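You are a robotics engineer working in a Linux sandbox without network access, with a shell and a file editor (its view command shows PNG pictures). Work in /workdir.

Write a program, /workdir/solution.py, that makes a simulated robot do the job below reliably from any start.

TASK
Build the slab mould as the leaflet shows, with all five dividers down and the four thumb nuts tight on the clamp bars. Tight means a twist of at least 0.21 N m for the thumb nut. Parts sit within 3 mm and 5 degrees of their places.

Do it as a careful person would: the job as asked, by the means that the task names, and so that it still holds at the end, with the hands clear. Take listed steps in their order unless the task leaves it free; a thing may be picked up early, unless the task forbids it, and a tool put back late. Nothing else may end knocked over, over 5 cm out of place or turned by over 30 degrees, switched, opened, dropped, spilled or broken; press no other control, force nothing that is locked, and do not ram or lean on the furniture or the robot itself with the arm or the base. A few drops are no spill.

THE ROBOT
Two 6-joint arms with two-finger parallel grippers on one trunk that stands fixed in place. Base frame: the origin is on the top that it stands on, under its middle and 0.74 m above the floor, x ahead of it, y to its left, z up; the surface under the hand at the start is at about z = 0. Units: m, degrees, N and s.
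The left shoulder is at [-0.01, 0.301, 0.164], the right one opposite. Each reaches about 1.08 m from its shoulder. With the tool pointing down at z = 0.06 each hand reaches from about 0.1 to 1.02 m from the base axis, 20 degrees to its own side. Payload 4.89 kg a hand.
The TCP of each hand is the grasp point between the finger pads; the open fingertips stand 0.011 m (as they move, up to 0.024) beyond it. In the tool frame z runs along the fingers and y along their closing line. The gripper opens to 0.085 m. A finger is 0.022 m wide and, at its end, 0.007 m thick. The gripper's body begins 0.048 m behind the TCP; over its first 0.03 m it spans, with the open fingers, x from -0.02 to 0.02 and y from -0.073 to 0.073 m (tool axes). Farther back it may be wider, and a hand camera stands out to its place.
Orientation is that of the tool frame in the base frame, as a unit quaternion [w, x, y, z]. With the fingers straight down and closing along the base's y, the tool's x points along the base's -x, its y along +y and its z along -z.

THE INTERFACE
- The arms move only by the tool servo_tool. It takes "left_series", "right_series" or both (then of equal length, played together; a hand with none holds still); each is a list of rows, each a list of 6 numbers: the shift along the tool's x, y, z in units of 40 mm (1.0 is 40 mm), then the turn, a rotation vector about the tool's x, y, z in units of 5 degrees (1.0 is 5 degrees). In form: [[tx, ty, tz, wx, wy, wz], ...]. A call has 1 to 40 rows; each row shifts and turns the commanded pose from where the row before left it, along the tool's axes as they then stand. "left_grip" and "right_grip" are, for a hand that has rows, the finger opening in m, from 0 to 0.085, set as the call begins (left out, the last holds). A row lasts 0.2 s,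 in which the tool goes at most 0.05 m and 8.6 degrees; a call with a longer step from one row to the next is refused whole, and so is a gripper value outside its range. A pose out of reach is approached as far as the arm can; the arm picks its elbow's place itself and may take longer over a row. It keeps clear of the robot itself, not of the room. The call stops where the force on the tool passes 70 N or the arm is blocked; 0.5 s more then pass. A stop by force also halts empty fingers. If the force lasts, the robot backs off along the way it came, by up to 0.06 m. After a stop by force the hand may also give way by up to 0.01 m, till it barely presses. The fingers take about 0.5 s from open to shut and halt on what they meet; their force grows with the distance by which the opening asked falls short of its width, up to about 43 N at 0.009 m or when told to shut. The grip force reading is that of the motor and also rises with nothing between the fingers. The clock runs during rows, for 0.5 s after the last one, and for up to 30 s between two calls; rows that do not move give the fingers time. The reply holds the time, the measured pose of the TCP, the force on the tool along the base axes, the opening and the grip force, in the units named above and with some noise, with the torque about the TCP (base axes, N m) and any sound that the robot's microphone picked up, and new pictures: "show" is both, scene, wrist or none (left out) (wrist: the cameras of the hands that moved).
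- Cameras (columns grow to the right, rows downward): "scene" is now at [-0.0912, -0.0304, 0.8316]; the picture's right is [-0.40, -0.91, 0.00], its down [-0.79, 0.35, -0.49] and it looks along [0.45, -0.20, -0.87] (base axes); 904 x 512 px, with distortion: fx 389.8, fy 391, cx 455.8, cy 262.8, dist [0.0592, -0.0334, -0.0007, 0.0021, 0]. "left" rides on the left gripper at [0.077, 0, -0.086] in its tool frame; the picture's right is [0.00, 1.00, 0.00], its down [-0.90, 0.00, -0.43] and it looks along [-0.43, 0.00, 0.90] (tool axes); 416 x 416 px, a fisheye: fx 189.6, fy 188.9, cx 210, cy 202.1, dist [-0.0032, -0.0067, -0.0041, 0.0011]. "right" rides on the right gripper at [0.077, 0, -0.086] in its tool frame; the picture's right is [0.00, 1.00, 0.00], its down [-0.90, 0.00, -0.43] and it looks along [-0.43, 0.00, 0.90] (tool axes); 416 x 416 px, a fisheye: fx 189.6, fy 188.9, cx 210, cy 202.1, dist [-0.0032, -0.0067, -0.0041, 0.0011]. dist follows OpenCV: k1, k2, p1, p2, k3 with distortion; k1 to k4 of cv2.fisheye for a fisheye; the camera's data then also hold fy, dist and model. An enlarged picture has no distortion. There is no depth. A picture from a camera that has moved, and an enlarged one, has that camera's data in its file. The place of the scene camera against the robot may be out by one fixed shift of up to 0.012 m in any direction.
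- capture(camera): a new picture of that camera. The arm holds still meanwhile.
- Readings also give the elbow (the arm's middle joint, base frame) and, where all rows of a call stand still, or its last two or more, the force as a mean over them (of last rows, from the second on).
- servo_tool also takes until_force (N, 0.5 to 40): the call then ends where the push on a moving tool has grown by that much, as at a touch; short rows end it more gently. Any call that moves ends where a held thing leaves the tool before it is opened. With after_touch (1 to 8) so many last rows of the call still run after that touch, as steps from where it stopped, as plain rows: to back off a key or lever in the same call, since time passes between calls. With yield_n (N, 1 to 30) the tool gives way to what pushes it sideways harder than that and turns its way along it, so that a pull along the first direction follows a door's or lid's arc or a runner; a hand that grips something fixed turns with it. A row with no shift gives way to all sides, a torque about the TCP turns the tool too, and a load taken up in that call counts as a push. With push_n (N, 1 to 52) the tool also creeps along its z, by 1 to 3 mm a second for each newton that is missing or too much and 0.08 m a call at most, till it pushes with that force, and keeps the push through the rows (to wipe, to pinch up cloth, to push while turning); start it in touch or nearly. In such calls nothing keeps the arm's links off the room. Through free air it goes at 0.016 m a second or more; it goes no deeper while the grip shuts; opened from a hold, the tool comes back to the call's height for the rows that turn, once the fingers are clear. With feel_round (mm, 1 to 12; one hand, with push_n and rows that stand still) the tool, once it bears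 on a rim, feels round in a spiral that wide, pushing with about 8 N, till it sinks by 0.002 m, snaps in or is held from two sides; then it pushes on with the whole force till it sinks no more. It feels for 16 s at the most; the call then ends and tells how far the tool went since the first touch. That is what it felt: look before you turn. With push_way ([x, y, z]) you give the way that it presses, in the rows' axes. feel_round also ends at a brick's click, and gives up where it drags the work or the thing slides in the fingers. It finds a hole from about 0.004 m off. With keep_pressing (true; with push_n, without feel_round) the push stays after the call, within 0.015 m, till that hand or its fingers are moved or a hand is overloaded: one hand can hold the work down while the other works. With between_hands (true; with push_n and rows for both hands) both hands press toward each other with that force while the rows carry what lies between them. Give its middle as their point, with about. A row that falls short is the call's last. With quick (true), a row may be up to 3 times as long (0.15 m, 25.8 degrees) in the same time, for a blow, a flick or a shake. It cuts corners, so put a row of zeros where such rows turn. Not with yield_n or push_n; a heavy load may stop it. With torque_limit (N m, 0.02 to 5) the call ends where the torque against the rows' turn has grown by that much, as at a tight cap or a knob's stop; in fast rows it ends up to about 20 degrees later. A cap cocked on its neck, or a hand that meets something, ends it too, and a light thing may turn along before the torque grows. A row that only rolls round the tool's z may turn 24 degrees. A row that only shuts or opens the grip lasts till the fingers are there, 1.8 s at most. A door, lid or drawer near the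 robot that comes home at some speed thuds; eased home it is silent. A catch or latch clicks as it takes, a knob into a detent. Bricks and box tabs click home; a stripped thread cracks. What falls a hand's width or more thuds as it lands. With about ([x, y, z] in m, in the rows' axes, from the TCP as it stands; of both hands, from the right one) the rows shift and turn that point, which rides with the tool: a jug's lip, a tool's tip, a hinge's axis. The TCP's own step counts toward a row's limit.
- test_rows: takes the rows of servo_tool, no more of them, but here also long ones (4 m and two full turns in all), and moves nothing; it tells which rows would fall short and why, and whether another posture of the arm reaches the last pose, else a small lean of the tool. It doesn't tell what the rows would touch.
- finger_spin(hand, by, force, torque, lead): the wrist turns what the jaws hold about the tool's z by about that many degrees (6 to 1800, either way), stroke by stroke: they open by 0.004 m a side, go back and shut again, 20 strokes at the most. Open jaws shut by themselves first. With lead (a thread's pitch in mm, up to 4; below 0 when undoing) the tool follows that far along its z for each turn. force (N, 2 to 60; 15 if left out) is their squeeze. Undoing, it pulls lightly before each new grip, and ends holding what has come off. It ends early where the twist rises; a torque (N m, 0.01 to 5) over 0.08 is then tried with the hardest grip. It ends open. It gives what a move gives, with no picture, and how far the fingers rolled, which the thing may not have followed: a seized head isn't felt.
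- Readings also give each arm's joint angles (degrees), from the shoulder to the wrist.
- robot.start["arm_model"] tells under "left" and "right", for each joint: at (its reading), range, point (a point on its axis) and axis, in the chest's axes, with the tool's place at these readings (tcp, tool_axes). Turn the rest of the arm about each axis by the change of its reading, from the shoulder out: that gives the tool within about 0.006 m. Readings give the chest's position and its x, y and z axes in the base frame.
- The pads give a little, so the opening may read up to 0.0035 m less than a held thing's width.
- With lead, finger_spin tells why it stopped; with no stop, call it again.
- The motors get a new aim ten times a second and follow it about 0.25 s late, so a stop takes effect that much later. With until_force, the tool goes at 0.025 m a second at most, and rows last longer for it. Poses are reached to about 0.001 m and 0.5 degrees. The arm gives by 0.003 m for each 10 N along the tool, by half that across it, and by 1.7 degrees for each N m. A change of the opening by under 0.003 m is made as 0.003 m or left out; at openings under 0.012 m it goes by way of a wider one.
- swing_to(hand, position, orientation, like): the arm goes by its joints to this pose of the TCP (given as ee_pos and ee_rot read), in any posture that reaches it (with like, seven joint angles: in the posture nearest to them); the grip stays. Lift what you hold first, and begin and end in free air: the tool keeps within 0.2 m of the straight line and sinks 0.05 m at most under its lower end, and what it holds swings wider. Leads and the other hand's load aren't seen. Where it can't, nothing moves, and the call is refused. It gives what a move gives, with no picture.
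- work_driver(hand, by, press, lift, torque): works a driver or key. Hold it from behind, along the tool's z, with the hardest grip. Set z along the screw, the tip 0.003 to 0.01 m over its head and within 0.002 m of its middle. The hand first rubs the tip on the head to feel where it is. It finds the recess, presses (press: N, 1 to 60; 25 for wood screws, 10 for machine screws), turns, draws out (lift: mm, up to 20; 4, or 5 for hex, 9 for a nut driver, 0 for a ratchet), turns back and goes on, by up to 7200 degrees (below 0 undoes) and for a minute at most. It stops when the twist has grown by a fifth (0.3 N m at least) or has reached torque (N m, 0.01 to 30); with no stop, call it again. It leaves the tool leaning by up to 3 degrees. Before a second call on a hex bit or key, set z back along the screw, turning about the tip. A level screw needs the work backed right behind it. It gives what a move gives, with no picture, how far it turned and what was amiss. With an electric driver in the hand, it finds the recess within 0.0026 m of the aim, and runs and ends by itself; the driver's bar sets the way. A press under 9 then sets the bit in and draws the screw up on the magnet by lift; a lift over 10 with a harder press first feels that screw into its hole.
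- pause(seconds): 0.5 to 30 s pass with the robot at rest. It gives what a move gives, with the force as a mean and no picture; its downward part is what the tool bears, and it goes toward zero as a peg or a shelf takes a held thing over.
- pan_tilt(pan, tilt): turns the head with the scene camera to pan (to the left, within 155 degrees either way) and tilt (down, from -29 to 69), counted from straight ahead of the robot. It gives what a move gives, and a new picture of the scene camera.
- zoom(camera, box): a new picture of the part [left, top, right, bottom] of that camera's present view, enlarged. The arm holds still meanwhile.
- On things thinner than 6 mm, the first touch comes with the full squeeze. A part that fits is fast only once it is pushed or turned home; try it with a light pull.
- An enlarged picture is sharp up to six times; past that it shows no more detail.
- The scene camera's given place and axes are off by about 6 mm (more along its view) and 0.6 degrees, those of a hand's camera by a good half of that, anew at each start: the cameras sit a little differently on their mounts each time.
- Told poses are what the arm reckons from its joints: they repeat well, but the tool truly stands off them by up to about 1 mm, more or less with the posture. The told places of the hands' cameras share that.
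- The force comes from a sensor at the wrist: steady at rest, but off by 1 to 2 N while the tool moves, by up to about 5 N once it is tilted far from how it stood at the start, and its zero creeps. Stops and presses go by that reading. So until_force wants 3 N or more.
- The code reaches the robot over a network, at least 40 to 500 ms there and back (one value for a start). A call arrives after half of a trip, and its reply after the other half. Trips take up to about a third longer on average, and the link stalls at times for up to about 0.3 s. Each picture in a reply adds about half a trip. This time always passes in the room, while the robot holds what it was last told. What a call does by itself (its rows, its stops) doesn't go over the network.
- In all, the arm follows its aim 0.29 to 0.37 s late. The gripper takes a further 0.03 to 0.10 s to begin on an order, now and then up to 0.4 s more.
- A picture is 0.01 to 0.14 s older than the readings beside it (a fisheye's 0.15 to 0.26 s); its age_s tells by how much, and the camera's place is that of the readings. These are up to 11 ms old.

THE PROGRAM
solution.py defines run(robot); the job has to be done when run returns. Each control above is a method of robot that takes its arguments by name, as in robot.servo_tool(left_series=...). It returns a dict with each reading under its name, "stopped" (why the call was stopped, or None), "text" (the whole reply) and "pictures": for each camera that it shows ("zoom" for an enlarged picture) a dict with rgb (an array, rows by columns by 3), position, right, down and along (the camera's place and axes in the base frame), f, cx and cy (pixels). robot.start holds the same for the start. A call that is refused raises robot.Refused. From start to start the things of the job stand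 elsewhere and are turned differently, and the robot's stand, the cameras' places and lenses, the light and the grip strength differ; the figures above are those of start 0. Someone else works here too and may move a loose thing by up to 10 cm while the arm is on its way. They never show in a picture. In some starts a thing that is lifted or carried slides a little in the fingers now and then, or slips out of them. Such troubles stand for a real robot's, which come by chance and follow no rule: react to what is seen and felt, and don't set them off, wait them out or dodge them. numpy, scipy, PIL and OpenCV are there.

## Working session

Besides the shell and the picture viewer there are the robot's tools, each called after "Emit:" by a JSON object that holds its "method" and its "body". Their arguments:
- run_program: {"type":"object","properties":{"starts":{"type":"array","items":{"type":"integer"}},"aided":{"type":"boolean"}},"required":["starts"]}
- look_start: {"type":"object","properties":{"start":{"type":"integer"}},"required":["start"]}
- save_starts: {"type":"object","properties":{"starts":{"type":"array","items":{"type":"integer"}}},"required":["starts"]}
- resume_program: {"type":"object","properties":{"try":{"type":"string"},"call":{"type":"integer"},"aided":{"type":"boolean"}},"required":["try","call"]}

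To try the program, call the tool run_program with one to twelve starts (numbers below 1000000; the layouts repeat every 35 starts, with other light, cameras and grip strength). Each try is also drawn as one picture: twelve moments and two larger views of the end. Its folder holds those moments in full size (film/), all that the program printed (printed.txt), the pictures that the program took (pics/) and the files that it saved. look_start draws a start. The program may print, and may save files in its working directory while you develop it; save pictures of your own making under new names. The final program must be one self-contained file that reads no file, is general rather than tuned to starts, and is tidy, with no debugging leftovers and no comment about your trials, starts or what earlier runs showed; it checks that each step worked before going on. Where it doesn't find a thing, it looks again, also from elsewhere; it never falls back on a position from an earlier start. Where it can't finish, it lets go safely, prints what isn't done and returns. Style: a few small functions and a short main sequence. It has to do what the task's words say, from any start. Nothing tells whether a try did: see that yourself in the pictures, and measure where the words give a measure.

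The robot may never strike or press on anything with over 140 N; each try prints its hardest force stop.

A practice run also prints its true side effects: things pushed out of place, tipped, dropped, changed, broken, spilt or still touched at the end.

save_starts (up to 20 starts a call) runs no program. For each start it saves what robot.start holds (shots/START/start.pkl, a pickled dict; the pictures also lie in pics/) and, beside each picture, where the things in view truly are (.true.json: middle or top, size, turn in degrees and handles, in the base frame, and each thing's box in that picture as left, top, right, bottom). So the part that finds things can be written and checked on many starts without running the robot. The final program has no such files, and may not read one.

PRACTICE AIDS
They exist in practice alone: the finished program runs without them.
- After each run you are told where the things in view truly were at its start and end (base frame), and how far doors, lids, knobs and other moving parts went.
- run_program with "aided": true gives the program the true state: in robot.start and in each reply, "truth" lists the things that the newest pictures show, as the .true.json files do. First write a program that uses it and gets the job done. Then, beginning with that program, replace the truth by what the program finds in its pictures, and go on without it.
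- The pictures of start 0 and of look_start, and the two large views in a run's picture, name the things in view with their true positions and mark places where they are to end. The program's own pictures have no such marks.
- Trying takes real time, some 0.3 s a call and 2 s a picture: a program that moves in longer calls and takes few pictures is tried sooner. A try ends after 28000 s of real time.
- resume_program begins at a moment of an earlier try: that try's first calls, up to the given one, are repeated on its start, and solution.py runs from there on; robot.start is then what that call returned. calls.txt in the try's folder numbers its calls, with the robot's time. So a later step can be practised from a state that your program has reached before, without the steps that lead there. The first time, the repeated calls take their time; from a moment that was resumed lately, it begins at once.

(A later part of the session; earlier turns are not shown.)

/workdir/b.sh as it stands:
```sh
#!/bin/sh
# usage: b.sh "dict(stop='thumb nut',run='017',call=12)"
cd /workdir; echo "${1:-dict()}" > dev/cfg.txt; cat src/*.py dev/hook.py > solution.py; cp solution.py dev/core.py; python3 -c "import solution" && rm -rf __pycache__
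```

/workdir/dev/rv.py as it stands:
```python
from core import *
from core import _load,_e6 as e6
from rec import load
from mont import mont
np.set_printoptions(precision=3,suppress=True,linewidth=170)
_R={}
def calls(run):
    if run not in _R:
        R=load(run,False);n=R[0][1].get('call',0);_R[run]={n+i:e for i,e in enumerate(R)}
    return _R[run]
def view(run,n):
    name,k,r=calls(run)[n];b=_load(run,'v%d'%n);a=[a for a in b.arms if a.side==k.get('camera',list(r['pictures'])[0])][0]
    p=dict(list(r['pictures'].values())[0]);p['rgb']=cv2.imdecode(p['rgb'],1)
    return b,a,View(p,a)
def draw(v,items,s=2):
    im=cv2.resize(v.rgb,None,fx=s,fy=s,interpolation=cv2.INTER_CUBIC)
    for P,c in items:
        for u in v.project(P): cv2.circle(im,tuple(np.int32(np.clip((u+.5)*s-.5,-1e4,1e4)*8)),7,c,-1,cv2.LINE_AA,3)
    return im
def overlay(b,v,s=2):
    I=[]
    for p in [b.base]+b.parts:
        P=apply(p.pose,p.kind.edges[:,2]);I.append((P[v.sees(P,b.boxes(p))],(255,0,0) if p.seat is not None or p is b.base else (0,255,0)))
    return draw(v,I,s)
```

```bash
cd /workdir && cat src/50*.py
```

```text
# ---------------------------------------------------------------- taking and leaving parts

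def inspect(bench, grip):
    """Look closely at a part from above its grip, and from higher up if it is not there."""
    arm, part, hand = grip.arm, grip.part, grip.part.pose @ grip.hand
    go(bench, arm, hand @ pose(z=LOOK), then=[hand], grip=LOOK_OPENING)
    if not (bench.refresh(arm.look(), part)
            or any(bench.refresh(view, part) for view in peek(bench, arm, [hand @ pose(z=z) for z in (.22, .15)]))):
        bench.parts.remove(part)
        bench.mistakes.append(part.pose)
        raise Trouble(f"a {part.kind.name} is not where it was seen")


def straddle(bench, grip):
    """Bring the open fingers down on both sides of a part. Returns the picture from there."""
    arm, hand = grip.arm, grip.part.pose @ grip.hand
    if gap(arm.aim, hand @ pose(z=LOOK))[0] > .01 or gap(arm.aim, hand)[1] > 5:
        go(bench, arm, hand @ pose(z=LOOK), then=[hand])
    travel(arm, [hand @ pose(z=.04)], grip=grip.opening, rest=1)
    arm.move(hand @ pose(z=-.008 * (grip.part.kind.height < THIN)), until_force=6)
    view = arm.look()
    if (view.hand - hand)[2, 3] > .003:
        bench.bumps += [(view.hand @ pose(0, s * (grip.opening / 2 + .004), -TIP - .005), np.full(3, .005)) for s in (-1, 1)]
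        raise Trouble(f"the fingers met something beside a {grip.part.kind.name}")
    return view


def pinch(grip):
    grip.arm.grip(0)
    if not grip.arm.feels(grip.part.kind):
        grip.arm.grip(max(grip.opening, grip.arm.opening + .007))
        raise Trouble(f"the fingers did not close on a {grip.part.kind.name}")
    return grip.arm.look()


def lift(arm):
    """Lift a part from between its neighbours, stopping if it snags."""
    travel(arm, [arm.aim @ pose(z=LOOK)], until_force=12)


def take(bench, grip, errand):
    """Grip a part, lift it clear and do the errand with it."""
    arm, part, before = grip.arm, grip.part, grip.part.pose
    view = straddle(bench, grip)
    if part not in bench.lost and not (bench.confirm(view, part, .003, .45 if part.kind.foot else .65)
                                       and gap(part.pose, before)[0] < .005):
        raise Trouble(f"a {part.kind.name} has moved")
    x, _, z = (inv(view.hand) @ part.pose)[:3, 3]
    view = pinch(grip)
    arm.held, arm.hold, arm.errand = part, frame(grip.hold[:3, :3], (x, grip.hold[1, 3], z)), errand
    if part.kind is NUT:
        arm.hold = inv(view.hand) @ held_nut(arm, view)[0]
    lift(arm)
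    errand()


def let_go(arm, opening):
    """Open the fingers and draw back to where the hand can look."""
    arm.grip(opening)
    arm.held = arm.errand = None
    travel(arm, [arm.aim @ pose(z=.045)])
    travel(arm, [arm.aim @ pose(z=LOOK - .045)], grip=LOOK_OPENING)


def height_over(arm, T):
    return (arm.pose @ arm.hold - T)[2, 3]


def sink(arm, T, force):
    """Lower the held part to a little under the height of a pose. Returns whether it was stopped."""
    stop = arm.move(raised(arm.aim, -height_over(arm, T) - .004), until_force=force)
    arm.look()
    if not arm.feels(arm.held.kind):
        raise Trouble(f"a {arm.held.kind.name} has left the fingers")
    return bool(stop)


# ---------------------------------------------------------------- making room

def touch_down(bench, arm, T):
    """Carry the held part to a place on the table and press it flat there."""
    go(bench, arm, over(T) @ inv(arm.hold), then=[T @ inv(arm.hold)])
    travel(arm, [raised(T, .05) @ inv(arm.hold)])
    sink(arm, raised(T, -.012), 8)


def set_down(bench, grip, T):
    """Stand the held part on the table."""
    touch_down(bench, grip.arm, T)
    bench.put(grip.part, T)
    if grip.part.kind.foot:    # a divider is steadied between nearly shut fingers till it has stopped rocking
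        grip.arm.follow([grip.arm.aim] * 10, grip=grip.part.kind.width + .003)
    let_go(grip.arm, grip.part.kind.width + .014)


def free_spots(bench, grip, keep_out=(), suits=lambda T: True):
    """Places on the table to which a grip can take its part, the roomy and near ones first."""
    part, yaws = grip.part, (yaw_of(grip.part.pose @ grip.hand @ grip.hold), *range(0, 360, 30))
    for room, step in ((.033, .05), (.016, .03)):
        spots = np.array([pose(x, y, 0, yaw) for x in np.arange(.15, .65, step) for y in np.arange(-.9, .39, step) for yaw in yaws])
        spots = spots[bench.overlap(carried(spots, part_balls(part.kind, room)), bench.boxes(part) + list(keep_out)) < 0]
        costs = site_costs(bench, grip.arm, part, spots @ inv(grip.hold))[0] if len(spots) else np.empty(0)
        order = np.argsort(costs + 2 * norm((spots - part.pose)[:, :2, 3], axis=1))
        spots = spots[order[costs[order] < 1]]
        spots = spots[np.sort(np.unique(spots[:, :2, 3], axis=0, return_index=True)[1])]
        yield from (T for T in itertools.islice(filter(suits, spots[:60]), 12) if carrying_cost(bench, grip, T) < 1.5)


def put_aside(bench, grip):
    """Stand the held part on the table where it can be gripped afresh."""
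    def handy(T):
        return any(other.cost < 1.5 for other in easy_grips(bench, Part(grip.part.kind, T), bench.arms))
    grip.arm.hold, grip.part.pose = grip.hold, grip.arm.aim @ pose(z=-LOOK) @ grip.hold
    T = next(free_spots(bench, grip._replace(hand=inv(grip.hold)), suits=handy), None)
    if T is None:
        raise NoWay(f"no room to put a {grip.part.kind.name} down")
    set_down(bench, grip, T)


def move_aside(bench, part, **wishes):
    """Take a loose part to a roomy place. Returns whether there was a way to."""
    def choice(arms):
        return next(((grip, T) for arm in arms for grip in easy_grips(bench, part, [arm])[:3]
                     for T in free_spots(bench, grip, **wishes)), (None, None))
    grip, T = choice(sorted(bench.arms, key=lambda arm: polar(arm, part.pose)[0]))
    if grip:
        inspect(bench, grip)
        grip, T = choice([grip.arm])
    if grip:
        take(bench, grip, lambda: set_down(bench, grip, T))
    return bool(grip)


def relay(bench, part):
    """Move a part to where one of the arms can take it on to its seat. Returns whether there was a way to."""
    def serves(T):
        before, part.pose = part.pose, T
        cost = best_plan(bench, [part], bench.open_slots(part.kind), bench.arms, upright=True).cost
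        part.pose = before
        return cost < TOO_RISKY
    return move_aside(bench, part, suits=serves)


def cramping(bench, bases):
    """For poses of the base: by how much the mould would be too near the robot for the arms to turn and reach."""
    points = carried(bases, np.c_[np.r_[STUDS, STUDS * [1, 0, 1]], np.zeros(8)])[..., :2]
    limits = [((0, 0), .12)] + [(arm.linkage.shoulder[:2] + offset, radius) for arm in bench.arms
                                for offset, radius in (((0, 0), .215), ((.165, -.035 * arm.linkage.sign), .074))]
    return sum(np.maximum(radius - norm(points - centre, axis=-1).min(-1), 0) for centre, radius in limits)


def slides(bench, movable):
    """Less cramped poses to which the mould can slide, the best first, as (way, movable parts that lie in it)."""
    base = bench.base.pose
    outline = np.c_[BASE.edges[::2, 2] * [1, 1, .5], np.full(len(BASE.edges[::2]), .012)]
    steps = np.array(list(itertools.product(np.arange(-.06, .25, .015), np.arange(-.1, .45, .02), range(-90, 91, 15))))
    goals = np.array([pose(x, y) @ base @ pose(yaw=yaw) for x, y, yaw in steps])
    gains = cramping(bench, base) - cramping(bench, goals)
    feet = np.array([POLE[0]] + [arm.linkage.column[-1] for arm in bench.arms])

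    def meets(poses, boxes):
        balls = carried([base, *poses], outline)
        depths = [box_overlap(balls, [box]) for box in boxes] + [bench.overlap(balls, []), ball_overlap(balls, feet)]
        return np.any([depth[1:] > max(0, depth[0] + MM) for depth in depths], 0)
    order = np.argsort(norm(steps * [1, 1, .002], axis=1) - 20 * gains)
    goals = goals[order[gains[order] >= min(.008, cramping(bench, base))]]
    for goal in goals[~meets(goals, bench.surroundings(*movable))]:
        way = between(base, goal, .015, 5)
        if not meets(way, bench.surroundings(*movable)).any():
            yield way, [part for part in movable if meets(way, [part.box]).any()]


def slide(bench, grip, goal):
    """Drag the mould by a side board to a pose."""
    arm, handle, before = grip.arm, grip.part.seat @ grip.hand, bench.base.pose
    way = [T @ handle for T in between(before, goal)]
    go(bench, arm, before @ handle @ pose(z=LOOK), then=[before @ handle, *way], grip=LOOK_OPENING)
    if not bench.track_mould(arm.look()) or gap(before, bench.base.pose)[0] > .006:
        raise Trouble("the mould is not where it was")
    straddle(bench, grip)
    pinch(grip)
    handle = inv(bench.base.pose) @ arm.aim
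    arm.follow([T @ handle for T in between(bench.base.pose, goal, .008, 2)], until_force=35)
    moved = arm.pose @ inv(handle)
    bench.move_base(pose(*moved[:2, 3], 0, yaw_of(moved)))
    let_go(arm, grip.opening)
    bench.track_mould(arm.look())


def make_room(bench, urgent):
    """Slide a mould that stands too near the robot away from it; only if that ends the squeeze, unless it is
    urgent. Returns whether anything was moved."""
    base = bench.base.pose
    if cramping(bench, base) < (.001 if urgent else .008) or not bench.built(SIDE):
        return False
    handles = sorted((grip for part in bench.built(SIDE) for grip in easy_grips(bench, part, bench.arms)[:12]),
                     key=lambda grip: grip.cost)
    near = min(bench.arms, key=lambda arm: polar(arm, base)[0])

    def can_drag(grip, T):
        bench.move_base(T)
        cost = site_costs(bench, grip.arm, grip.part, [grip.part.pose @ grip.hand])[0][0]
        bench.move_base(base)
        return cost < 1.5 and (grip.arm is near or cramping(bench, T) < cramping(bench, base) + .01)
    for movable in [bench.loose(NUT)] + bool(urgent) * [[part for part in bench.loose() if not part.kind.foot]]:
        for way, blocking in itertools.islice(slides(bench, movable), 30):
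            if not urgent and cramping(bench, way[-1]) > .004:
                break
            grip = next((grip for grip in handles if all(can_drag(grip, T) for T in way[::-3])), None)
            if grip and not blocking:
                slide(bench, grip, way[-1])
                return True
            if grip and move_aside(bench, blocking[0], keep_out=[BASE.box(T) for T in way]):
                return True
    return False


# ---------------------------------------------------------------- building parts in

def stripe_end(view, start, end, flanked):
    """The point between start and end at which a divider's upper edge fades, and how sharply it does."""
    points = np.linspace(start, end, 300)
    aside = np.outer([-3.8, -1.3, -1, 0, 1, 1.3, 3.8], view.hand[:3, 1] * MM)
    colour = cv2.remap(view.image, np.float32(view.project(points[:, None] + aside)), None, cv2.INTER_LINEAR,
                       borderMode=cv2.BORDER_REPLICATE)
    colour = cv2.blur(colour, (1, 7))
    middle = colour[:, 1:6].mean(1)
    contrast = norm(flanked * colour[:, ::6] - middle[:, None], axis=2).min(1)
    drop = np.minimum(contrast[:-8] - contrast[8:], norm(middle[:-8] - middle[8:], axis=1)) / (contrast[:-8] + 40)
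    return points[drop.argmax() + 4], drop.max()


def held_divider(arm, view):
    """A held divider's pose: its height from where it passes between the pads, the rest from its near end."""
    kind = arm.held.kind
    T, share = fit([view], kind.edges, view.hand @ arm.hold, dict(y=.0005, yaw=.1), reaches=(2, 2))
    end = np.array([-np.sign(arm.hold[0, 0]) * kind.length / 2, 0, kind.height])
    a, b = apply(inv(view.hand) @ T, [end, end * [0, 0, 1]])
    pad, up = apply(view.hand, a + (b - a) * (-PAD - a[0]) / (b - a)[0]), view.hand[:3, 2]
    found, _ = stripe_end(arm.zoom(view, pad), pad - .015 * up, pad + .004 * up, False)
    if norm(found - pad) > .002:
        T = pose(*found - pad) @ T
    corner, out = apply(T, end - [0, 0, .002]), T[:3, 0] * np.sign(end[0])
    if view.sees([corner])[0]:
        found, sharpness = stripe_end(arm.zoom(view, corner), corner - .014 * out, corner + .014 * out, True)
        T = pose(*(found - corner) * (sharpness > .2)) @ T
    return T, max(share, .6)


def held_nut(arm, view):
    return fit([view], NUT.edges, view.hand @ arm.hold, dict(x=.005, y=.001), search=dict(x=.008))


def held_solid(arm, view):
    """A held board's or bar's pose; its height and lean are changed only where it has clearly slid."""
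    kind, T = arm.held.kind, view.hand @ arm.hold
    at_end = abs(kind.edges[..., 0]).min(1) > kind.length / 2 - .1 * MM
    edges = np.repeat(kind.edges, 1 + 2 * at_end * (kind is END), 0)
    spread = dict(x=.003, y=.0005, yaw=.3)
    best, share = fit([view], edges, T, spread, reaches=(3, 2, 2))
    for free, gain in ((dict(z=.004), .08), (dict(z=.004, pitch=3), .15)):
        if share < 1 - gain:
            S, better = max((fit([view], edges, T @ pose(x * MM, 0, z * MM), {**spread, **free})
                             for x in (0, -4, 4) for z in (0, -5, -10)), key=lambda f: f[1] - 2 * gap(f[0], T)[0])
            if better > share + gain:
                best, share = S, better
    return best, share


def measure_hold(arm, view):
    kind = arm.held.kind
    T, share = (held_nut if kind is NUT else held_divider if kind.foot else held_solid)(arm, view)
    if share < .6 or kind is NUT and gap(T, view.hand @ arm.hold)[0] > .0015:
        raise Trouble(f"the {kind.name} is not in the fingers as it was")
    arm.held.pose, arm.hold = T, inv(view.hand) @ T


def target(bench, kind, seat):
    """A seat's pose, shifted as the boards that are to guide the part's ends are shifted."""
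    T, guides = bench.base.pose @ seat, bench.built({END: SIDE, LONG: END, CROSS: SIDE}.get(kind, BASE))
    if not guides:
        return T
    ends = []
    for end in (seat @ pose(-kind.length / 2), seat @ pose(kind.length / 2)):
        guide = min(guides, key=lambda part: gap(part.seat, end)[0])
        ends.append((inv(T) @ guide.pose @ inv(SEATS[guide.kind][guide.slot]) @ end)[:2, 3])
    return T @ pose(*np.mean(ends, 0), yaw=np.degrees((ends[1] - ends[0])[1] / kind.length))


def nudge(arm, hand, goal):
    """The step, out of those that the motors can make, that brings the held part's ends nearest to their goal."""
    head = pose(*hand[:3, 3], arm.readings["head pan, tilt"][0])
    need = inv(head) @ goal @ inv(hand @ arm.hold) @ head
    steps = np.r_[need[:3, 3] / MM, 2 * Rotation.from_matrix(need[:3, :3]).as_euler("ZYX", degrees=True)]
    ends = [(s * arm.held.kind.length / 2, 0, 0) for s in (-1, 1)]
    near = [np.zeros(6)] + [np.round(steps) + (x, y, 0, yaw, 0, 0) for x, y, yaw in itertools.product((-1, 0, 1), repeat=3)]
    moves = [head @ pose(*step[:3] * MM, *step[3:] / 2) @ inv(head) for step in near]
    misses = [norm((apply(move @ hand @ arm.hold, ends) - apply(goal, ends)) * [1, 1, .2], axis=1).max() for move in moves]
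    return None if misses[0] < max(.6 * MM, min(misses) + .25 * MM) and abs(steps[4:]).max() < 1 else moves[np.argmin(misses[1:]) + 1]


def line_up(bench, arm, seat, height):
    """Look from beside the seat, then bring the held part's underside to a height right over it."""
    above = raised(seat, STUD_TOP + .016 - seat[2, 3])
    beside = min((above @ pose(y=y) for y in (-.04, .04)), key=lambda T: norm(T[:2, 3]))
    travel(arm, [bench.base.pose @ beside @ inv(arm.hold)])
    view = arm.look()
    measure_hold(arm, view)
    if not bench.track_mould(view, [arm.held.box]):
        raise Trouble("the mould is not where it was")
    goal = raised(target(bench, arm.held.kind, seat), height - seat[2, 3])
    for _ in range(3):
        move = nudge(arm, view.hand, goal)
        if move is None:
            return
        travel(arm, [move @ arm.aim])
        view = arm.look()


def wiggle(arm, radius, drift=0.):
    """Circle the held part while pressing it lightly down, so that it finds its way in. The circle's middle lies
    off by the drift along the part."""
    centre = pose(*(arm.aim @ arm.hold)[:2, 0] * drift) @ arm.aim
    turns = np.linspace(0, 1, 24)
    circle = [pose(radius * np.cos(8 * s), radius * np.sin(8 * s), -.002 * s - .0005) @ centre for s in turns]
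    arm.follow(circle + [raised(centre, z) for z in (-.0025, -.003)] + [raised(centre, -.004)] * 4)


def lower_in(bench, arm, seat):
    """Lower the held part into its grooves or over its studs, till it goes no further."""
    kind = arm.held.kind
    grooved = kind not in (SIDE, BAR)
    entry = pose(z=RIM if grooved else STUD_TOP)
    line_up(bench, arm, seat, entry[2, 3] + .005)
    weight, moment = arm.reading("mean force")[2], arm.reading("moment")
    stopped = sink(arm, entry, 6)
    for radius in (.0015, .003, None):
        if not stopped and arm.reading("mean force")[2] < weight + 1.2:
            break
        if not radius:
            raise Trouble(f"a {kind.name} does not find its way in")
        free_end = (arm.reading("moment") - moment) @ (arm.aim @ arm.hold)[:3, 1]
        wiggle(arm, radius, radius * grooved * np.sign(free_end) * (abs(free_end) > .1))
        stopped = arm.follow([arm.aim] * 2)
    for force, slack in ((7, .0025), (12, .0025), (18, .012)):
        sink(arm, seat, force)
        if height_over(arm, seat) < slack:
            return
        wiggle(arm, .0015)
    raise Trouble(f"a {kind.name} does not go down")


def start_nut(bench, arm, seat):
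    """Set the held nut on the tip of its stud."""
    top = pose(z=STUD_TOP)
    line_up(bench, arm, seat, STUD_TOP + .005)
    sink(arm, raised(top, -.005), 4)
    for search in ({}, dict(feel_round=3)):
        arm.follow([arm.aim] * 5, push_n=8, **search)
        if height_over(arm, top) < -.004:
            return
    raise Trouble("a thumb nut does not find its stud")


def spin_tight(arm):
    """Spin the nut between the fingers down. Returns whether it took the full twist."""
    for _ in range(9):
        arm.readings.update(arm.robot.finger_spin(hand=arm.side, by=1800, lead=LEAD, torque=TWIST))
        arm.aim = arm.pose
        if arm.readings["stopped"]:
            return "rose to the torque" in arm.readings["stopped"]
    return False


def press_home(arm, part):
    """Press on a built part with shut fingers, from a little above it. Returns how much too high it stands."""
    def excess():
        tips = apply(arm.pose, [(x, y, .0013 - TIP) for x in (-.011, .011) for y in (-.007, .007)])
        return tips[:, 2].min() - part.pose[2, 3] - part.kind.height
    travel(arm, [arm.aim @ pose(y=.0035)], grip=0, rest=2)
    for force in (8, 20):
        arm.move(raised(arm.aim, -excess() - .006), until_force=force)
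        arm.follow([arm.aim])
        found = excess()
        if found < .002:
            break
    return found


def secure(bench, plan, hand):
    """Tighten a part if it is a nut, then feel whether it is down."""
    arm, part = plan.grip.arm, plan.grip.part
    if gap(arm.aim, hand)[0] > .01:
        go(bench, arm, hand @ pose(z=LOOK), then=[hand], grip=plan.opening)
    if part.kind is NUT:
        travel(arm, [raised(hand, .003)], until_force=8)
    tight = part.kind is not NUT or spin_tight(arm)
    travel(arm, [raised(arm.aim if part.kind is NUT else hand, .035)])
    excess = press_home(arm, part)
    arm.errand = None
    if not (tight and abs(excess) < .0025):
        bench.lose(part)
        raise Trouble(f"a {part.kind.name} does not sit as it should")
    travel(arm, [raised(arm.aim, .01), raised(arm.aim, .01) @ pose(z=LOOK - .03)], grip=LOOK_OPENING)
    bench.track_mould(arm.look())


def build_in(bench, plan):
    """Take the held part to its seat and see that it sits there."""
    arm, part = plan.grip.arm, plan.grip.part
    seat = SEATS[part.kind][plan.slot] @ pose(yaw=plan.turn)
    hands = [bench.base.pose @ seat @ pose(yaw=turn) @ inv(arm.hold) for turn in ((0, -50, -100, -150) if part.kind is NUT else (0,))]
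    go(bench, arm, bench.base.pose @ over(seat) @ inv(arm.hold), then=hands)
    arm.errand = lambda: put_aside(bench, plan.grip)
    (start_nut if part.kind is NUT else lower_in)(bench, arm, seat)
    part.slot, part.seat, part.pose = plan.slot, seat, bench.base.pose @ seat
    arm.grip(plan.opening)
    hand = arm.aim
    arm.held, arm.errand = None, lambda: secure(bench, plan, hand)
    arm.errand()
```

```bash
cd /workdir && cat src/55*.py src/60*.py
```

```text
# ---------------------------------------------------------------- picking up what has fallen

def look_about(bench, T, height, count):
    """Pictures from all round a place, taken as they are asked for."""
    arms = sorted(bench.arms, key=lambda arm: abs(polar(arm, T)[0] - .42))
    for turn in (np.arange(count) / count + .38 * next(bench.rounds)) * 2 * np.pi:
        x, y = T[:2, 3] + .075 * np.array([np.cos(turn), np.sin(turn)])
        for arm in arms:
            yaw = polar(arm, T)[1] - 20 * arm.linkage.sign
            views = peek(bench, arm, [pose(x, y, height + more, yaw + twist) @ pose(.06)
                                      for more in (0, .06, .14) for twist in (0, 60, -60, 120, -120)])
            if views:
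                yield views[0]
                break


def likeliest(found, near, least):
    """The poses that are trusted enough, those near the place of the fall first."""
    return [T for trust, T in sorted(found, key=lambda f: gap(f[1], near)[0] / 2 - f[0]) if trust > least]


def seek_nut(bench, views, near):
    """The pose of a nut that is not accounted for, from a close look at each likely place in the pictures."""
    known = [part.pose for part in bench.parts if part.kind is NUT]
    lumps = likeliest(dark_lumps(views, bench.boxes()), near, .25)
    for lump in itertools.islice((T for T in lumps if all(gap(T, K)[0] > .028 for K in known)), 4):
        pictures = [p for view in look_about(bench, lump, .16, 3) for p in (view, view.arm.zoom(view, lump[:3, 3], 70))]
        close, zooms = pictures[::2], pictures[1::2]
        for T in likeliest([f for f in dark_lumps(close, bench.boxes()) if gap(f[1], lump)[0] < .035], lump, .2)[:1]:
            for S in likeliest(nut_poses(close, zooms, T[:3, 3], bench.boxes()), lump, .5):
                return S
        known.append(lump)
    return None


def seek(bench, part):
    """The pose of a lost part, looked for round the place of its fall and then on the whole table."""
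    kind, near = part.kind.standing, part.pose

    def close_to(place):
        views = list(look_about(bench, place, .24, 5))
        for view in views[:2]:
            bench.review(view)
        return views

    def places():
        yield near
        found = likeliest(find_lying(look_round(bench), kind, bench.boxes()), near, .4)
        yield from distinct(found, lambda T: T[None, :3, 3], .08, 3)
    if kind is NUT:
        T = seek_nut(bench, close_to(near), near)
        return seek_nut(bench, look_round(bench), near) if T is None else T
    for place in places():
        found = likeliest(find_lying(close_to(place), kind, bench.boxes()), near, .64)
        if found and norm((found[0] - place)[:2, 3]) > .12:
            found = likeliest(find_lying(close_to(found[0]), kind, bench.boxes()), near, .64)
        if found:
            return found[0]
    return None


def hand_over(bench, giver):
    """Let the other hand take a lying part by its top, each hand leaning half way. Returns the new grip."""
    taker, part, kind = giver.other, giver.held, giver.held.kind.righted
    hold, opening = giver.hold @ part.kind.step, kind.width + .024
    along = inv(hold)[0, 3]
    hands = [pose(along + x) @ hand for x in (-.062, .062) for _, hand in holds(kind)[:2] if abs(along + x) < kind.length / 2 - .015]
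    meetings = [pose(x, y, z, yaw) @ pose(roll=45 * taker.linkage.sign) @ pose(yaw=flip) for x, y, z, yaw, flip
                in itertools.product((.33, .43), (0, .1, -.1), (.22, .32), (0, 25, -25), (0, 180))]

    def cost(T, hand):
        others = giver.linkage.balls([T @ inv(hold)], giver.opening + .014)[0][0]
        return (risk(bench, giver, [T @ inv(hold), T @ inv(hold) @ pose(z=LOOK)], giver.opening, giver.load, margin=.05).max()
                + risk(bench, taker, [T @ hand, T @ hand @ pose(z=LOOK)], opening, margin=.05, others=others).max()
                + 5 * abs(hand[0, 3]) + T[2, 3])
    T, hand = min(itertools.product(meetings, hands), key=lambda choice: cost(*choice))
    go(bench, giver, T @ inv(hold))
    T = giver.look().hand @ hold
    grip = Grip(0, taker, part, hand, opening, inv(hand))
    go(bench, taker, T @ hand @ pose(z=LOOK), grip=opening, alone=False)
    travel(taker, [T @ hand], until_force=6)
    pinch(grip._replace(part=Part(kind, T)))
    part.kind, taker.held, taker.hold, taker.errand = kind, part, grip.hold, lambda: put_aside(bench, grip)
    let_go(giver, giver.opening + .014)
    return grip


def stand_up(bench, grip):
    """Stand a part that was picked up as it lay on the table, a quarter turn nearer to upright if it needs that."""
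    kind = grip.part.kind
    if kind in TIPPING and grip.hold[2, 0] > .5:
        grip.part.kind, grip = kind.righted, grip._replace(hold=grip.hold @ kind.step)
    elif kind in LYING.values():
        grip = hand_over(bench, grip.arm)
    grip.arm.errand = lambda: put_aside(bench, grip)
    grip.arm.errand()


def drag_clear(bench, part):
    """Draw a part that leaves no room for the fingers away from its neighbours, by pressing on it."""
    start, top = part.pose, part.kind.height + TIP
    touches = np.array([start @ pose(x * part.kind.length, 0, top, yaw) for x in (0, .15, -.15) for yaw in range(0, 360, 45)])
    choices = []
    for yaw, length in itertools.product(range(0, 360, 45), (.025, .06, .12)):
        shift = pose(*pose(yaw=yaw_of(start) + yaw)[:2, 0] * length)
        part.pose = shift @ start
        depths = box_overlap(carried([start, *between(start, part.pose, .01)], part_balls(part.kind, 0)), bench.boxes())
        if depths.max() < max(depths[0], 0) + .003:
            for grip in easy_grips(bench, part, bench.arms)[:1]:
                costs = np.maximum(*(risk(bench, grip.arm, hands, 0, part=part) for hands in (touches, shift @ touches)))
                choices.append((grip.cost + costs.min() + 10 * length, grip.arm, touches[costs.argmin()], shift))
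    part.pose = start
    cost, arm, touch, shift = min(choices, key=lambda choice: choice[0], default=(np.inf,) * 4)
    if cost > 3 * TOO_RISKY:
        raise NoWay(f"no grip on a fallen {part.kind.name}")
    go(bench, arm, touch @ pose(z=LOOK), then=[touch, shift @ touch], grip=0)
    arm.move(touch @ pose(z=-.012), until_force=5)
    arm.move(arm.aim @ pose(z=-.002))
    arm.move(shift @ arm.aim, until_force=15)
    part.pose = shift @ start
    travel(arm, [arm.aim @ pose(z=LOOK)])


def recover(bench, part):
    """Find a lost part and bring it a step nearer to standing on the table."""
    T = seek(bench, part)
    if T is None:
        bench.lost.remove(part)
        raise Trouble(f"a fallen {part.kind.name} is not to be seen")
    part.kind, part.pose = kind, T = resting(part.kind.standing, T)
    if kind is kind.standing and tilt_of(T) < 5 and T[2, 3] < kind.foot + .004:
        bench.lost.remove(part)
        bench.parts.append(part)
        return bench.put(part, pose(*T[:2, 3], kind.foot * (T[2, 3] > .003), yaw_of(T)))
    choice = easy_grips(bench, part, bench.arms)[bench.setbacks // 2 * 2:]
    if not choice:
        return drag_clear(bench, part)
    take(bench, choice[0], lambda: stand_up(bench, choice[0]))


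# ---------------------------------------------------------------- the job

def add_part(bench, kind):
    """Build in the next part of a kind, or do what has to come before that."""
    for arm in bench.arms:
        if arm.errand:
            return arm.errand()
    if not bench.lost and not bench.loose(kind):
        bench.take_stock(look_round(bench))
        bench.lost = [] if bench.loose(kind) else [Part(kind, bench.base.pose)]
    if bench.lost:
        return recover(bench, bench.lost[-1])
    plan = best_plan(bench, bench.loose(kind), bench.open_slots(kind), bench.arms)
    awkward = plan.cost > TOO_RISKY
    if make_room(bench, awkward) or awkward and relay(bench, plan.grip.part):
        return
    if plan.grip.cost < 2 * TOO_RISKY:
        inspect(bench, plan.grip)
        plan = best_plan(bench, [plan.grip.part], [plan.slot], [plan.grip.arm])
    if plan.cost > 2 * TOO_RISKY:
        raise NoWay(f"no grip on a {kind.name}")
    take(bench, plan.grip, lambda: build_in(bench, plan))


def back_off(bench):
    """After trouble: lift the hands clear, and note a part that has left the fingers or has to be let go."""
    for arm in bench.arms:
        lowest = height_over(arm, pose()) if arm.held else arm.pose[2, 3] - TIP
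        clear = raised(arm.aim, CRUISE - lowest)
        snagged = lowest < CRUISE - .01 and arm.move(clear, until_force=15)
        if arm.held and (snagged or not arm.feels(arm.held.kind)):
            arm.held.pose = arm.pose @ arm.hold
            bench.lose(arm.held)
            arm.grip(arm.held.kind.width + .01)
            arm.held = arm.errand = None
            if snagged:
                arm.move(clear, until_force=15)


def get_ready(bench):
    views = look_round(bench)
    for arm in bench.arms[::-1]:
        calibrate(bench, arm)
    bench.room = find_room(views, bench.base.pose)
    bench.take_stock(views)


def run(robot):
    bench = Bench(robot)
    get_ready(bench)
    for kind in ORDER:
        for _ in range(kind.count + 30):
            if bench.open_slots(kind):
                try:
                    add_part(bench, kind)
                    bench.setbacks = 0
                except Trouble:
                    bench.setbacks += 1
                    back_off(bench)
        if bench.open_slots(kind):
            return
```

```bash
cd /workdir && cat dev/ed.py dev/sm.py dev/ln.sh dev/lr.sh dev/mall.sh; ls dev; ls runs; cat dev/mk2.py; nproc
```

```text
def sub(f,a,b):
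    f=f if '/' in f else __import__('glob').glob(f'/workdir/src/{f}*')[0]
    s=open(f).read();assert s.count(a)==1,(s.count(a),a);open(f,'w').write(s.replace(a,b))
def cut(f,a,b,new):
    f=f if '/' in f else __import__('glob').glob(f'/workdir/src/{f}*')[0]
    s=open(f).read();assert s.count(a)==1,(s.count(a),a);i=s.index(a);j=s.index(b,i+1) if b else len(s);open(f,'w').write(s[:i]+new+s[j:])
import sys,glob,re
for pat in sys.argv[1:]:
  for d in sorted(glob.glob(f'/workdir/runs/{pat}' + ('' if 'start' in pat else '*'))):
    print('##',d.split('/')[-1]);n=0;line=[];kind=None
    for l in open(d+'/o.txt'):
        m=re.match(r'\s+# (\d+)',l)
        if m:
            n=int(m[1]);s=re.search(r'STOP (.*?)( EXTRA|$)',l.rstrip());x=re.search(r'EXTRA (.*)',l)
            if s and not s[1].startswith(('touch','it sank','the twist at the wrist rose to')): line.append(f'#{n} STOP {s[1][:45]};')
            if x and not re.match(r"\{'(fingers rolled': [\d.]+, 'strokes': \d+\}|the \w+ tool went since)",x[1]): line.append(f'#{n} {x[1][:110]};')
            if 'REFUSED' in l: line.append(l.strip()[:150])
        elif l.startswith('====='):
            k=l.split()[1][:2];line.append(('\n ' if k!=kind and len(' '.join(line).split('\n')[-1])>80 else '')+f'{k}@{l.split()[4]}');kind=k
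        elif l.startswith('!!'): line.append(f'!{n} '+l[11:].strip()[:60]+';')
        elif re.match(r'> (slide|set_down|look_round|put_aside|wiggle|recover|hand_over)',l): line.append(f'[{l.split()[1]}@{n}]')
        elif l.startswith(('END','Not done','Done')) or 'Error' in l: line.append(l.strip())
    print(' ',*line)
#!/bin/sh
# ln.sh run from to
awk -v a=$2 -v b=$3 '/^   # /{n=$2} n>=a&&n<=b' /workdir/runs/$1/o.txt | sed 's/  */ /g; s/-0\.0 /0 /g; s/ 0\.0 / 0 /g; s/-\?0\.0\]/0]/g' | cut -c1-${4:-150}
#!/bin/sh
# recovery log without the looking
/workdir/dev/ln.sh $1 $2 $3 ${4:-170} | grep -v "confirm\|zoom\|grip=0.085\|LOOK.*w85\|look_about\|=====" | grep -v "^ # [0-9]* t[0-9]* [LR] [0-9]* \[[-0-9. ]* 3[78][0-9]\.[0-9] |[^S]*$"
#!/bin/sh
cd /workdir/dev; export OMP_NUM_THREADS=1 OPENBLAS_NUM_THREADS=1
echo ${@:-$(seq 0 34)} | tr ' ' '\n' | xargs -P2 -n1 timeout 250 python3 mock.py > m0.txt 2>&1; grep -v "^ " m0.txt | sort -n | python3 -c "
import sys,re
for l in sys.stdin: print(re.sub(r'(BACK\([^)]*\) ?)\1+',r'\1* ',l.rstrip())[:260])"
a1.py
a2.py
a3.py
a4.py
c0.py
c1.py
cfg.txt
core.py
d0.py
d1.py
drops.py
dv.py
e0.py
e1.py
ed.py
en.py
f0.py
f1.py
f2.py
f3.py
g1.py
g9.txt
h0.py
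hook.py
ins.py
kin.py
layouts.png
layouts.py
lib0.py
ln.sh
lr.sh
m.jpg
m0.txt
m1.txt
m2.jpg
mall.sh
mk2.py
mock.py
mont.py
mv17.txt
mv20.txt
mv26.txt
mv9.txt
n1.py
n2.py
p1.py
p2.py
rec.py
rooms.pkl
rooms.py
rv.py
s0.py
s1.py
sh.py
sm.py
t.py
t1.py
th.py
u0.py
u1.py
u2.py
v0.py
w0.txt
w1.txt
why.py
x1.py
x2.py
x3.py
x4.py
z0.py
z1.py
z2.py
z3.py
zn.py
zz.py
002_start1
004_start0
005_start0
006_start0
007_start0
008_start0
009_start1
010_start26
011_start16
011_start22
011_start25
011_start26
011_start3
011_start9
012_start26
013_start0
013_start14
013_start6
014_start22
015_start7
016_start7
017_start7
018_start7
019_start7
020_start7
021_start7
022_start7
023_start7
024_start11
024_start12
024_start2
024_start4
025_start12
025_start13
025_start2
025_start5
025_start8
026_start12
026_start2
026_start27
026_start5
027_start13
027_start16
027_start22
027_start7
028_start16
029_start16
# mock: one part of each kind lying over at its own place
import mock,core,sys
from mock import *
def seek(b,p):
    k=p.kind;T=p.pose
    while k is not k.standing: T=T@k.step;k=k.righted
    return T
core.seek=seek
P=core.pinch
def pinch(g): ST['w']=g.part.kind.width;return P(g)
core.pinch=pinch
core._trace(G,'hand_over',None,lambda r,b,a:say('HO',a.side[0],e6(r.arm.aim)))
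core._trace(G,'drag_clear',lambda b,a:say('DRAG'))
GR=core.get_ready
def ready(b):
    GR(b)
    for k in KINDS:
        p=b.loose(k)[0];b.lose(p)
        p.kind=NUT_ON_HEAD if k is NUT else LYING[k]
        if k.foot: p.pose=b.base.pose@pose(z=.016)
core.get_ready=ready
for s in map(int,sys.argv[2:]):
    if s<99: KINDS=eval(sys.argv[1]);one(s)
2
```

```bash
cd /workdir && cat dev/drops.py; cat dev/mock.py 2>/dev/null | head -150
```

```text
from rv import *
import re,glob,pickle
def drops(pat='027'):
    out=[]
    for d in sorted(glob.glob(f'/workdir/runs/{pat}*')):
        run=d.split('/')[-1];L=[l for l in open(d+'/o.txt') if l.startswith('DROP')]
        for a,b in zip(L[::2],L[1::2]):
            m=re.match(r'DROP (.*?) (\d+) \[',a);n0,n1=int(m[2]),int(b.split()[1]);C=calls(run)
            ns=[n for n in range(n0+1,n1+1) if 'show' in C[n][1]]
            out.append((run,m[1],n0,ns))
    return out
def things(run,n):
    T=calls(run)[n][2].get('truth') or []
    return T['things'] if isinstance(T,dict) else T
def true_of(run,name,n0,ns):
    C=calls(run);old=[t for n in range(0,n0+1) if isinstance(C[n][2],dict) and C[n][2].get('pictures') for t in things(run,n) if t['name']==name]
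    new=[t for n in ns for t in things(run,n) if t['name']==name]
    return max(new,key=lambda t:min(norm(np.subtract(t['centre'],o['centre'])) for o in old)) if new else None
if __name__=='__main__':
    for i,(run,name,n0,ns) in enumerate(drops()):
        t=true_of(run,name,n0,ns)
        if i==0: print(t)
        print(i,run,name,n0,ns,t and {k:t[k] for k in('centre','yaw','tilt','foot_top_z')})
import core,sys,pickle,time,traceback
from core import *
from core import _e6 as e6,_fmt
from layouts import truth
ROOMS=pickle.load(open('/workdir/dev/rooms.pkl','rb'))
V='-v' in sys.argv
LOG=[]
def say(*a):
    LOG.append(' '.join(map(str,a)))
    if V: print(*a)
class R:
    class Refused(Exception): pass
class FV:
    def __init__(s,a): s.hand=a.aim; s.arm=a
def setpose(a,T):
    x,y,z,w=Rotation.from_matrix((T@TOOL)[:3,:3]).as_quat();a.readings[a.side+'_ee_rot']=[w,x,y,z];a.readings[a.side+'_ee_pos']=T[:3,3].tolist();a.aim=T
ST={}
def follow(a,poses,grip=None,**o):
    if grip is not None: a.readings[a.side+'_gripper_width']=grip or ST['w']
    b=ST['b'];ST['rows']+=len(poses)
    if 'true' in ST and ST['true']:
        balls=a.linkage.balls(poses,a.opening)[0][:,-19:]
        d=box_overlap(balls,ST['true']()).max()
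        if d>0: say('TOUCH%s%.0f'%(a.side[0],d*1e3))
    setpose(a,poses[-1])
Arm.follow=follow
Arm.look=lambda a:FV(a)
def refresh(b,v,p): ST['w']=p.kind.width;return True
Bench.refresh=refresh
Bench.confirm=lambda b,v,p,*a:refresh(b,v,p)
Bench.track_mould=lambda b,*a:ST.__setitem__('w',.026) or True
Bench.sits=lambda *a:True
core.measure_hold=lambda a,v:setattr(a.held,'pose',v.hand@a.hold)
core.held_nut=lambda a,v:(v.hand@a.hold,1)
def lower(b,a,seat):
    line_up(b,a,seat,(RIM if a.held.kind in(END,LONG,CROSS) else STUD_TOP)+.005);a.move(b.base.pose@seat@inv(a.hold))
core.lower_in=core.start_nut=lower;core.spin_tight=lambda a:True;core.press_home=lambda *a:0.
def mock_cal(bench,arm):
    old=core.refine;core.refine=lambda *a:(np.zeros(9),np.ones(3))
    FV.camera=np.eye(4);FV.sees=lambda s,p,*a:np.ones(len(p),bool)
    try: CAL(bench,arm)
    finally: core.refine=old
CAL=core.calibrate;core.calibrate=mock_cal
def room_of(s,B):
    room=ROOMS[s];lf=[r for r in room if r[1][0]<.01];walls=[r for r in room if r[1][0]>.01]
    leaves=[(pose(.075,0,.13,pitch=30),.15),(pose(.17,0,.13,pitch=-8.7),.132)]
    if not lf or s==7: lf=[(pose(.516,B[1,3])@l,np.array([.004,.218,h])) for l,h in leaves]
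    if not any(h[0]<1 for _,h in walls): walls.append((pose(lf[0][0][0,3]+.645),np.array([.53,2,2])))
    if not any(h[1]<1 for _,h in walls): walls.append((pose(0,-1.49 if B[1,3]<-.4 else -1.335),np.array([2,.495,2])))
    return lf+walls
def one(s,jig=None):
    LOG.clear();r=R();r.start=pickle.load(open(f'/workdir/shots/{s}/start.pkl','rb'));T=truth(s)
    t=[t for t in T if 'base' in t['name']][0];B=pose(*t['centre'][:2],0,t['yaw']);room=room_of(s,B)
    parts=[Part(k,pose(*t['centre'][:2],k.foot,t['yaw'])) for k in ORDER for t in T if t['name']==k.name]
    base=Part(BASE,B)
    if jig: jig(base,parts,room)
    ST.clear();ST['rows']=0;ST['w']=.026
    ST['true']=lambda:[(base.pose@pose(x,y,STUD_TOP/2),np.array([.004,.004,STUD_TOP/2])) for x,y,_ in STUDS]+room
    init=Bench.__init__
    def make(b,robot): init(b,robot);ST['b']=b
    def stock(b,views):
        if not b.parts:
            b.parts=parts[:]
            for p in parts: b.put(p,p.pose)
    def fbr(b,v): b.base=base;b.room=room
    Bench.__init__=make;Bench.take_stock=stock;core.find_base_and_room=fbr;core.find_room=lambda *a:room
    t0=time.process_time()
    try: core._run(r)
    except Trouble as e: say('FAILED',e)
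    finally: Bench.__init__=init
    b=ST['b']
    print(s,'OK ' if len(b.built())==15 else 'BAD%d'%len(b.built()),'cpu%.0f rows%d'%(time.process_time()-t0,ST['rows']),*([] if V else LOG),flush=True)
    return b
G=core.__dict__
def short(plan): return '%s%s%.1f'%({'clamp bar':'b','thumb nut':'n'}.get(plan.grip.part.kind.name,plan.grip.part.kind.name[0]),plan.grip.arm.side[0].upper(),plan.cost)
core._trace(G,'build_in',lambda b,p:say(_fmt(p) if V else short(p)) if V or p.cost>1.6 else None)
core._trace(G,'slide',lambda b,g,T:say('SLIDE%s%.1f'%(g.arm.side[0],g.cost),np.round((T-b.base.pose)[:2,3]*1e3).astype(int).tolist(),round(wrap(yaw_of(T)-yaw_of(b.base.pose)))))
core._trace(G,'set_down',lambda b,g,T:say('SET%s%.1f'%(g.arm.side[0],g.cost),g.part.kind.name.split()[-1],*([_fmt(g),e6(T)] if V else [])))
core._trace(G,'back_off',lambda *a:say('BACK(%s)'%ST.get('last')))
core._trace(Trouble,'__init__',lambda s,*a:(ST.__setitem__('last',a[0]),V and print('  !',*a)))
core.print=say
NB=[0]
def _limit(*a):
    NB[0]+=1
    if NB[0]>1: NB[0]=0;raise Trouble("limit")
core._trace(G,"back_off",None,_limit)
if __name__=='__main__':
    for s in [int(a) for a in sys.argv[1:] if a.isdigit()] or range(35): one(s)
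```

```bash
cd /workdir && cat dev/x2.py | head -60; ./b.sh "dict(run='027_start16',call=166,tag='d',clutter=126,stop='lost')"
```

```text
def _truehold(arm,tag):
    T=arm.readings.get('truth') or []
    T=T['things'] if isinstance(T,dict) else T
    k=arm.held.kind if arm.held else tag
    c=[t for t in T if t['name']==k.name]
    if c:
        t=min(c,key=lambda t:norm(np.array(t['centre'])-arm.pose[:3,3]))
        p=apply(inv(arm.pose),np.array(t['centre']))-[0,0,k.height/2]
        print('      TRUE hold',np.round(p*1e3,1),'tilt',t['tilt'],'span %.0f'%((t['foot_top_z'][1]-t['foot_top_z'][0]-k.height)*1e3))
def _zooms(arm,kind,hold):
    if kind.foot:
        v=arm.look()
        near=(hold@pose(-kind.length/2))[0,3];far=(hold@pose(kind.length/2))[0,3];near,far=min(near,far),max(near,far)
        for x in (near+.008,-.060,-.028,far): arm.zoom(v,apply(v.hand,(x,0,hold[2,3]+kind.height)))
_trace(_G,'measure_hold',None,lambda r,a,*v:_truehold(a,None))
_trace(_G,'line_up',None,lambda r,b,a,*v:_zooms(a,a.held.kind,a.hold))
_trace(_G,'lift',lambda a:(_truehold(a,None),_zooms(a,a.held.kind,a.hold)))
```

Emit:
{"method": "resume_program", "body": {"try": "027_start16", "call": 166, "aided": true}}

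```text
start 16: the program ran to its end; ended at 315 s after 19 calls; force stops 0; side effects: none; picture: runs/030_start16/film.png
truly, at the start (base frame, m): slab mould base middle [0.343, -0.338, 0.046], turned -179.0 degrees; side board middle [0.366, -0.142, 0.025], turned 0.0 degrees; end board middle [0.318, -0.025, 0.025], turned 3.0 degrees; clamp bar middle [0.35, -0.754, 0.006], turned 3.0 degrees; side board middle [0.338, -0.087, 0.025], turned 176.0 degrees; end board middle [0.309, 0.02, 0.025], turned 175.0 degrees; clamp bar middle [0.446, -0.808, 0.006], turned 4.0 degrees; long divider middle [0.29, -0.547, 0.028], turned -8.0 degrees; long divider middle [0.285, -0.58, 0.028], turned -8.0 degrees; cross divider middle [0.28, -0.612, 0.028], turned -8.0 degrees; cross divider middle [0.276, -0.645, 0.028], turned -8.0 degrees; cross divider middle [0.271, -0.678, 0.028], turned -8.0 degrees; thumb nut middle [0.564, -0.02, 0.009], turned 47.0 degrees; thumb nut middle [0.468, -0.011, 0.009], turned -56.0 degrees; thumb nut middle [0.469, -0.647, 0.009], turned -171.0 degrees; thumb nut middle [0.607, -0.69, 0.009], turned -2.0 degrees
truly, at the end (base frame, m): slab mould base middle [0.342, -0.18, 0.046], turned -179.0 degrees; side board middle [0.344, -0.278, 0.041], turned 1.0 degrees; end board middle [0.318, -0.025, 0.025], turned 3.0 degrees; clamp bar middle [0.35, -0.754, 0.006], turned 3.0 degrees; side board middle [0.34, -0.082, 0.041], turned -178.0 degrees; end board middle [0.465, -0.178, 0.041], turned 91.0 degrees; clamp bar middle [0.446, -0.808, 0.006], turned 4.0 degrees; long divider middle [0.289, -0.547, 0.028], turned -8.0 degrees; long divider middle [0.343, -0.216, 0.038], turned 5.0 degrees; cross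 divider middle [0.28, -0.613, 0.028], turned -8.0 degrees; cross divider middle [0.276, -0.645, 0.028], turned -8.0 degrees; cross divider middle [0.271, -0.678, 0.028], turned -8.0 degrees; thumb nut middle [0.532, -0.042, 0.009], turned 65.0 degrees; thumb nut middle [0.468, -0.011, 0.009], turned -56.0 degrees; corner post middle [0.4, 0.14, 0.069], turned -90.0 degrees; corner post middle [0.4, 0.19, 0.069], turned -90.0 degrees
```

```bash
cd /workdir; ls runs/030_start16; cat runs/030_start16/o.txt | cut -c1-220 | tail -50; head -5 runs/030_start16/calls.txt; wc -l runs/030_start16/calls.txt runs/027_start16/calls.txt
```

```text
calls.txt
ck.pkl
film
film.png
o.txt
pics
printed.txt
rec.pkl
solution.py
===== end board call 166 t 290.2 cpu 0
> recover thumb nut[530.4 -38.3 129.5 | 33.8 0.0 0.0]
> look_about [530.4 -38.3 129.5 | 33.8 0.0 0.0] 0.240 5
   # 167 t292 R 3 grip=0.085 [531.2 33.2 239.7 | 19.2 -0.1 -0.4] F -0.9 -0.2 -0.3 M 0.04 -0.13 0.0 w84.8  
   # 168 t293 R 1 LOOK [531.3 32.8 239.7 | 19.3 -0.1 -0.2] F -0.43 -0.05 -0.32 M 0.0 -0.08 0.01 w84.8  
   # 169 t294 R 2 grip=0.085 [520.3 -55.1 239.6 | 19.3 -0.2 -0.2] F -0.4 0.3 -0.6 M -0.05 -0.05 0.0 w84.8  
   # 170 t295 R 1 LOOK [520.3 -54.9 239.6 | 19.3 -0.1 -0.2] F -0.65 0.52 -0.37 M -0.06 -0.07 0.0 w84.8  
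   # 171 t296 R 2 grip=0.085 [600.5 -92.8 239.8 | 19.3 0.0 -0.2] F -0.8 0.1 -0.3 M -0.02 -0.14 0.01 w84.8  
   # 172 t297 R 1 LOOK [600.4 -92.4 239.8 | 19.3 -0.1 -0.2] F -0.74 0.2 -0.22 M -0.02 -0.08 0.01 w84.8  
!! TROUBLE the right arm has no free way
   # 173 t300 R 8 grip=0.085 [615.1 11.6 239.8 | 79.3 -0.0 -0.2] F -0.8 0.5 -0.4 M -0.07 -0.13 0.01 w84.8  
   # 174 t301 R 1 LOOK [615.1 11.5 239.8 | 79.2 -0.1 -0.2] F -0.5 0.13 -0.49 M 0.0 -0.12 0.0 w84.8  
   # 175 t303 R 8 grip=0.085 [618.3 50.1 239.4 | 19.2 0.1 -0.3] F -0.6 -0.1 -0.5 M 0.02 -0.09 0.0 w84.8  
   # 176 t304 R 1 LOOK [618.2 50.2 239.5 | 19.3 0.1 -0.3] F -0.51 -0.01 -0.15 M 0.02 -0.11 0.01 w84.8  
      confirm end board[317.5 -26.0 0.0 | 2.9 0.0 0.0] 0.93
      confirm thumb nut[467.8 -11.5 0.0 | 0.0 0.0 0.0] 1.00
      confirm end board[317.1 -25.8 0.0 | 2.8 0.0 0.0] 1.00
      confirm thumb nut[467.7 -11.9 0.0 | -0.0 0.0 0.0] 1.00
      cands 0.60[531. -45.   9.] t0 0.59[531. -46.   9.] t0 0.59[532. -46.  13.] t0 0.58[532. -45.   9.] t0 0.58[532. -45.   9.] t0
> look_about [531.4 -45.4 9.0 | 0.0 0.0 0.0] 0.160 3
   # 177 t307 R 4 grip=0.085 [592.1 -101.3 160.3 | 18.4 -0.1 0.1] F 0.0 0.5 0.2 M -0.07 0.0 -0.01 w84.8  
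   # 178 t308 R 1 LOOK [592.1 -100.9 160.1 | 18.4 0.0 -0.1] F -0.24 0.55 -0.07 M -0.05 -0.02 0.0 w84.8  
   # 179 zoom {'2.05 times; it has an f, cx and cy of its own': ''}
   # 180 t310 R 3 grip=0.085 [650.5 14.7 159.6 | 18.4 0.0 -0.1] F -1.1 0.3 -0.2 M -0.06 -0.16 0.0 w84.8  
   # 181 t312 R 1 LOOK [650.6 14.7 159.5 | 18.4 0.0 -0.1] F -0.63 0.06 -0.22 M -0.03 -0.04 0.01 w84.8  
   # 182 zoom {'0.83 times; it has an f, cx and cy of its own': ''}
   # 183 t314 R 3 grip=0.085 [520.0 7.0 159.2 | 18.4 -0.2 -0.1] F -0.1 0.3 0.0 M -0.04 -0.02 0.01 w84.8  
   # 184 t315 R 1 LOOK [520.5 7.2 159.1 | 18.4 0.0 -0.1] F -0.06 0.38 -0.37 M -0.02 -0.01 0.01 w84.8  
   # 185 zoom {'2.35 times; it has an f, cx and cy of its own': ''}
      cands 0.50[532. -44.   9.] t0 0.48[527. -43.  17.] t0 0.46[534. -46.  13.] t0
      cands 0.94[531. -42.   1.] t1 0.77[532. -41.  23.] t177 0.54[543. -49.  12.] t87 0.49[526. -54.  15.] t90 0.48[539. -52.  14.] t87
      found thumb nut [30. 30. 17.] False [531.3 -41.6 1.5 | 65.2 0.7 0.0]
===== end board call 185 t 314.8 cpu 3
END t 314.8 cpu 3
1 1.0 s servo_tool
2 1.9 s servo_tool
3 3.3 s servo_tool
4 4.3 s servo_tool
5 5.5 s servo_tool
  185 runs/030_start16/calls.txt
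  291 runs/027_start16/calls.txt
  476 total
```

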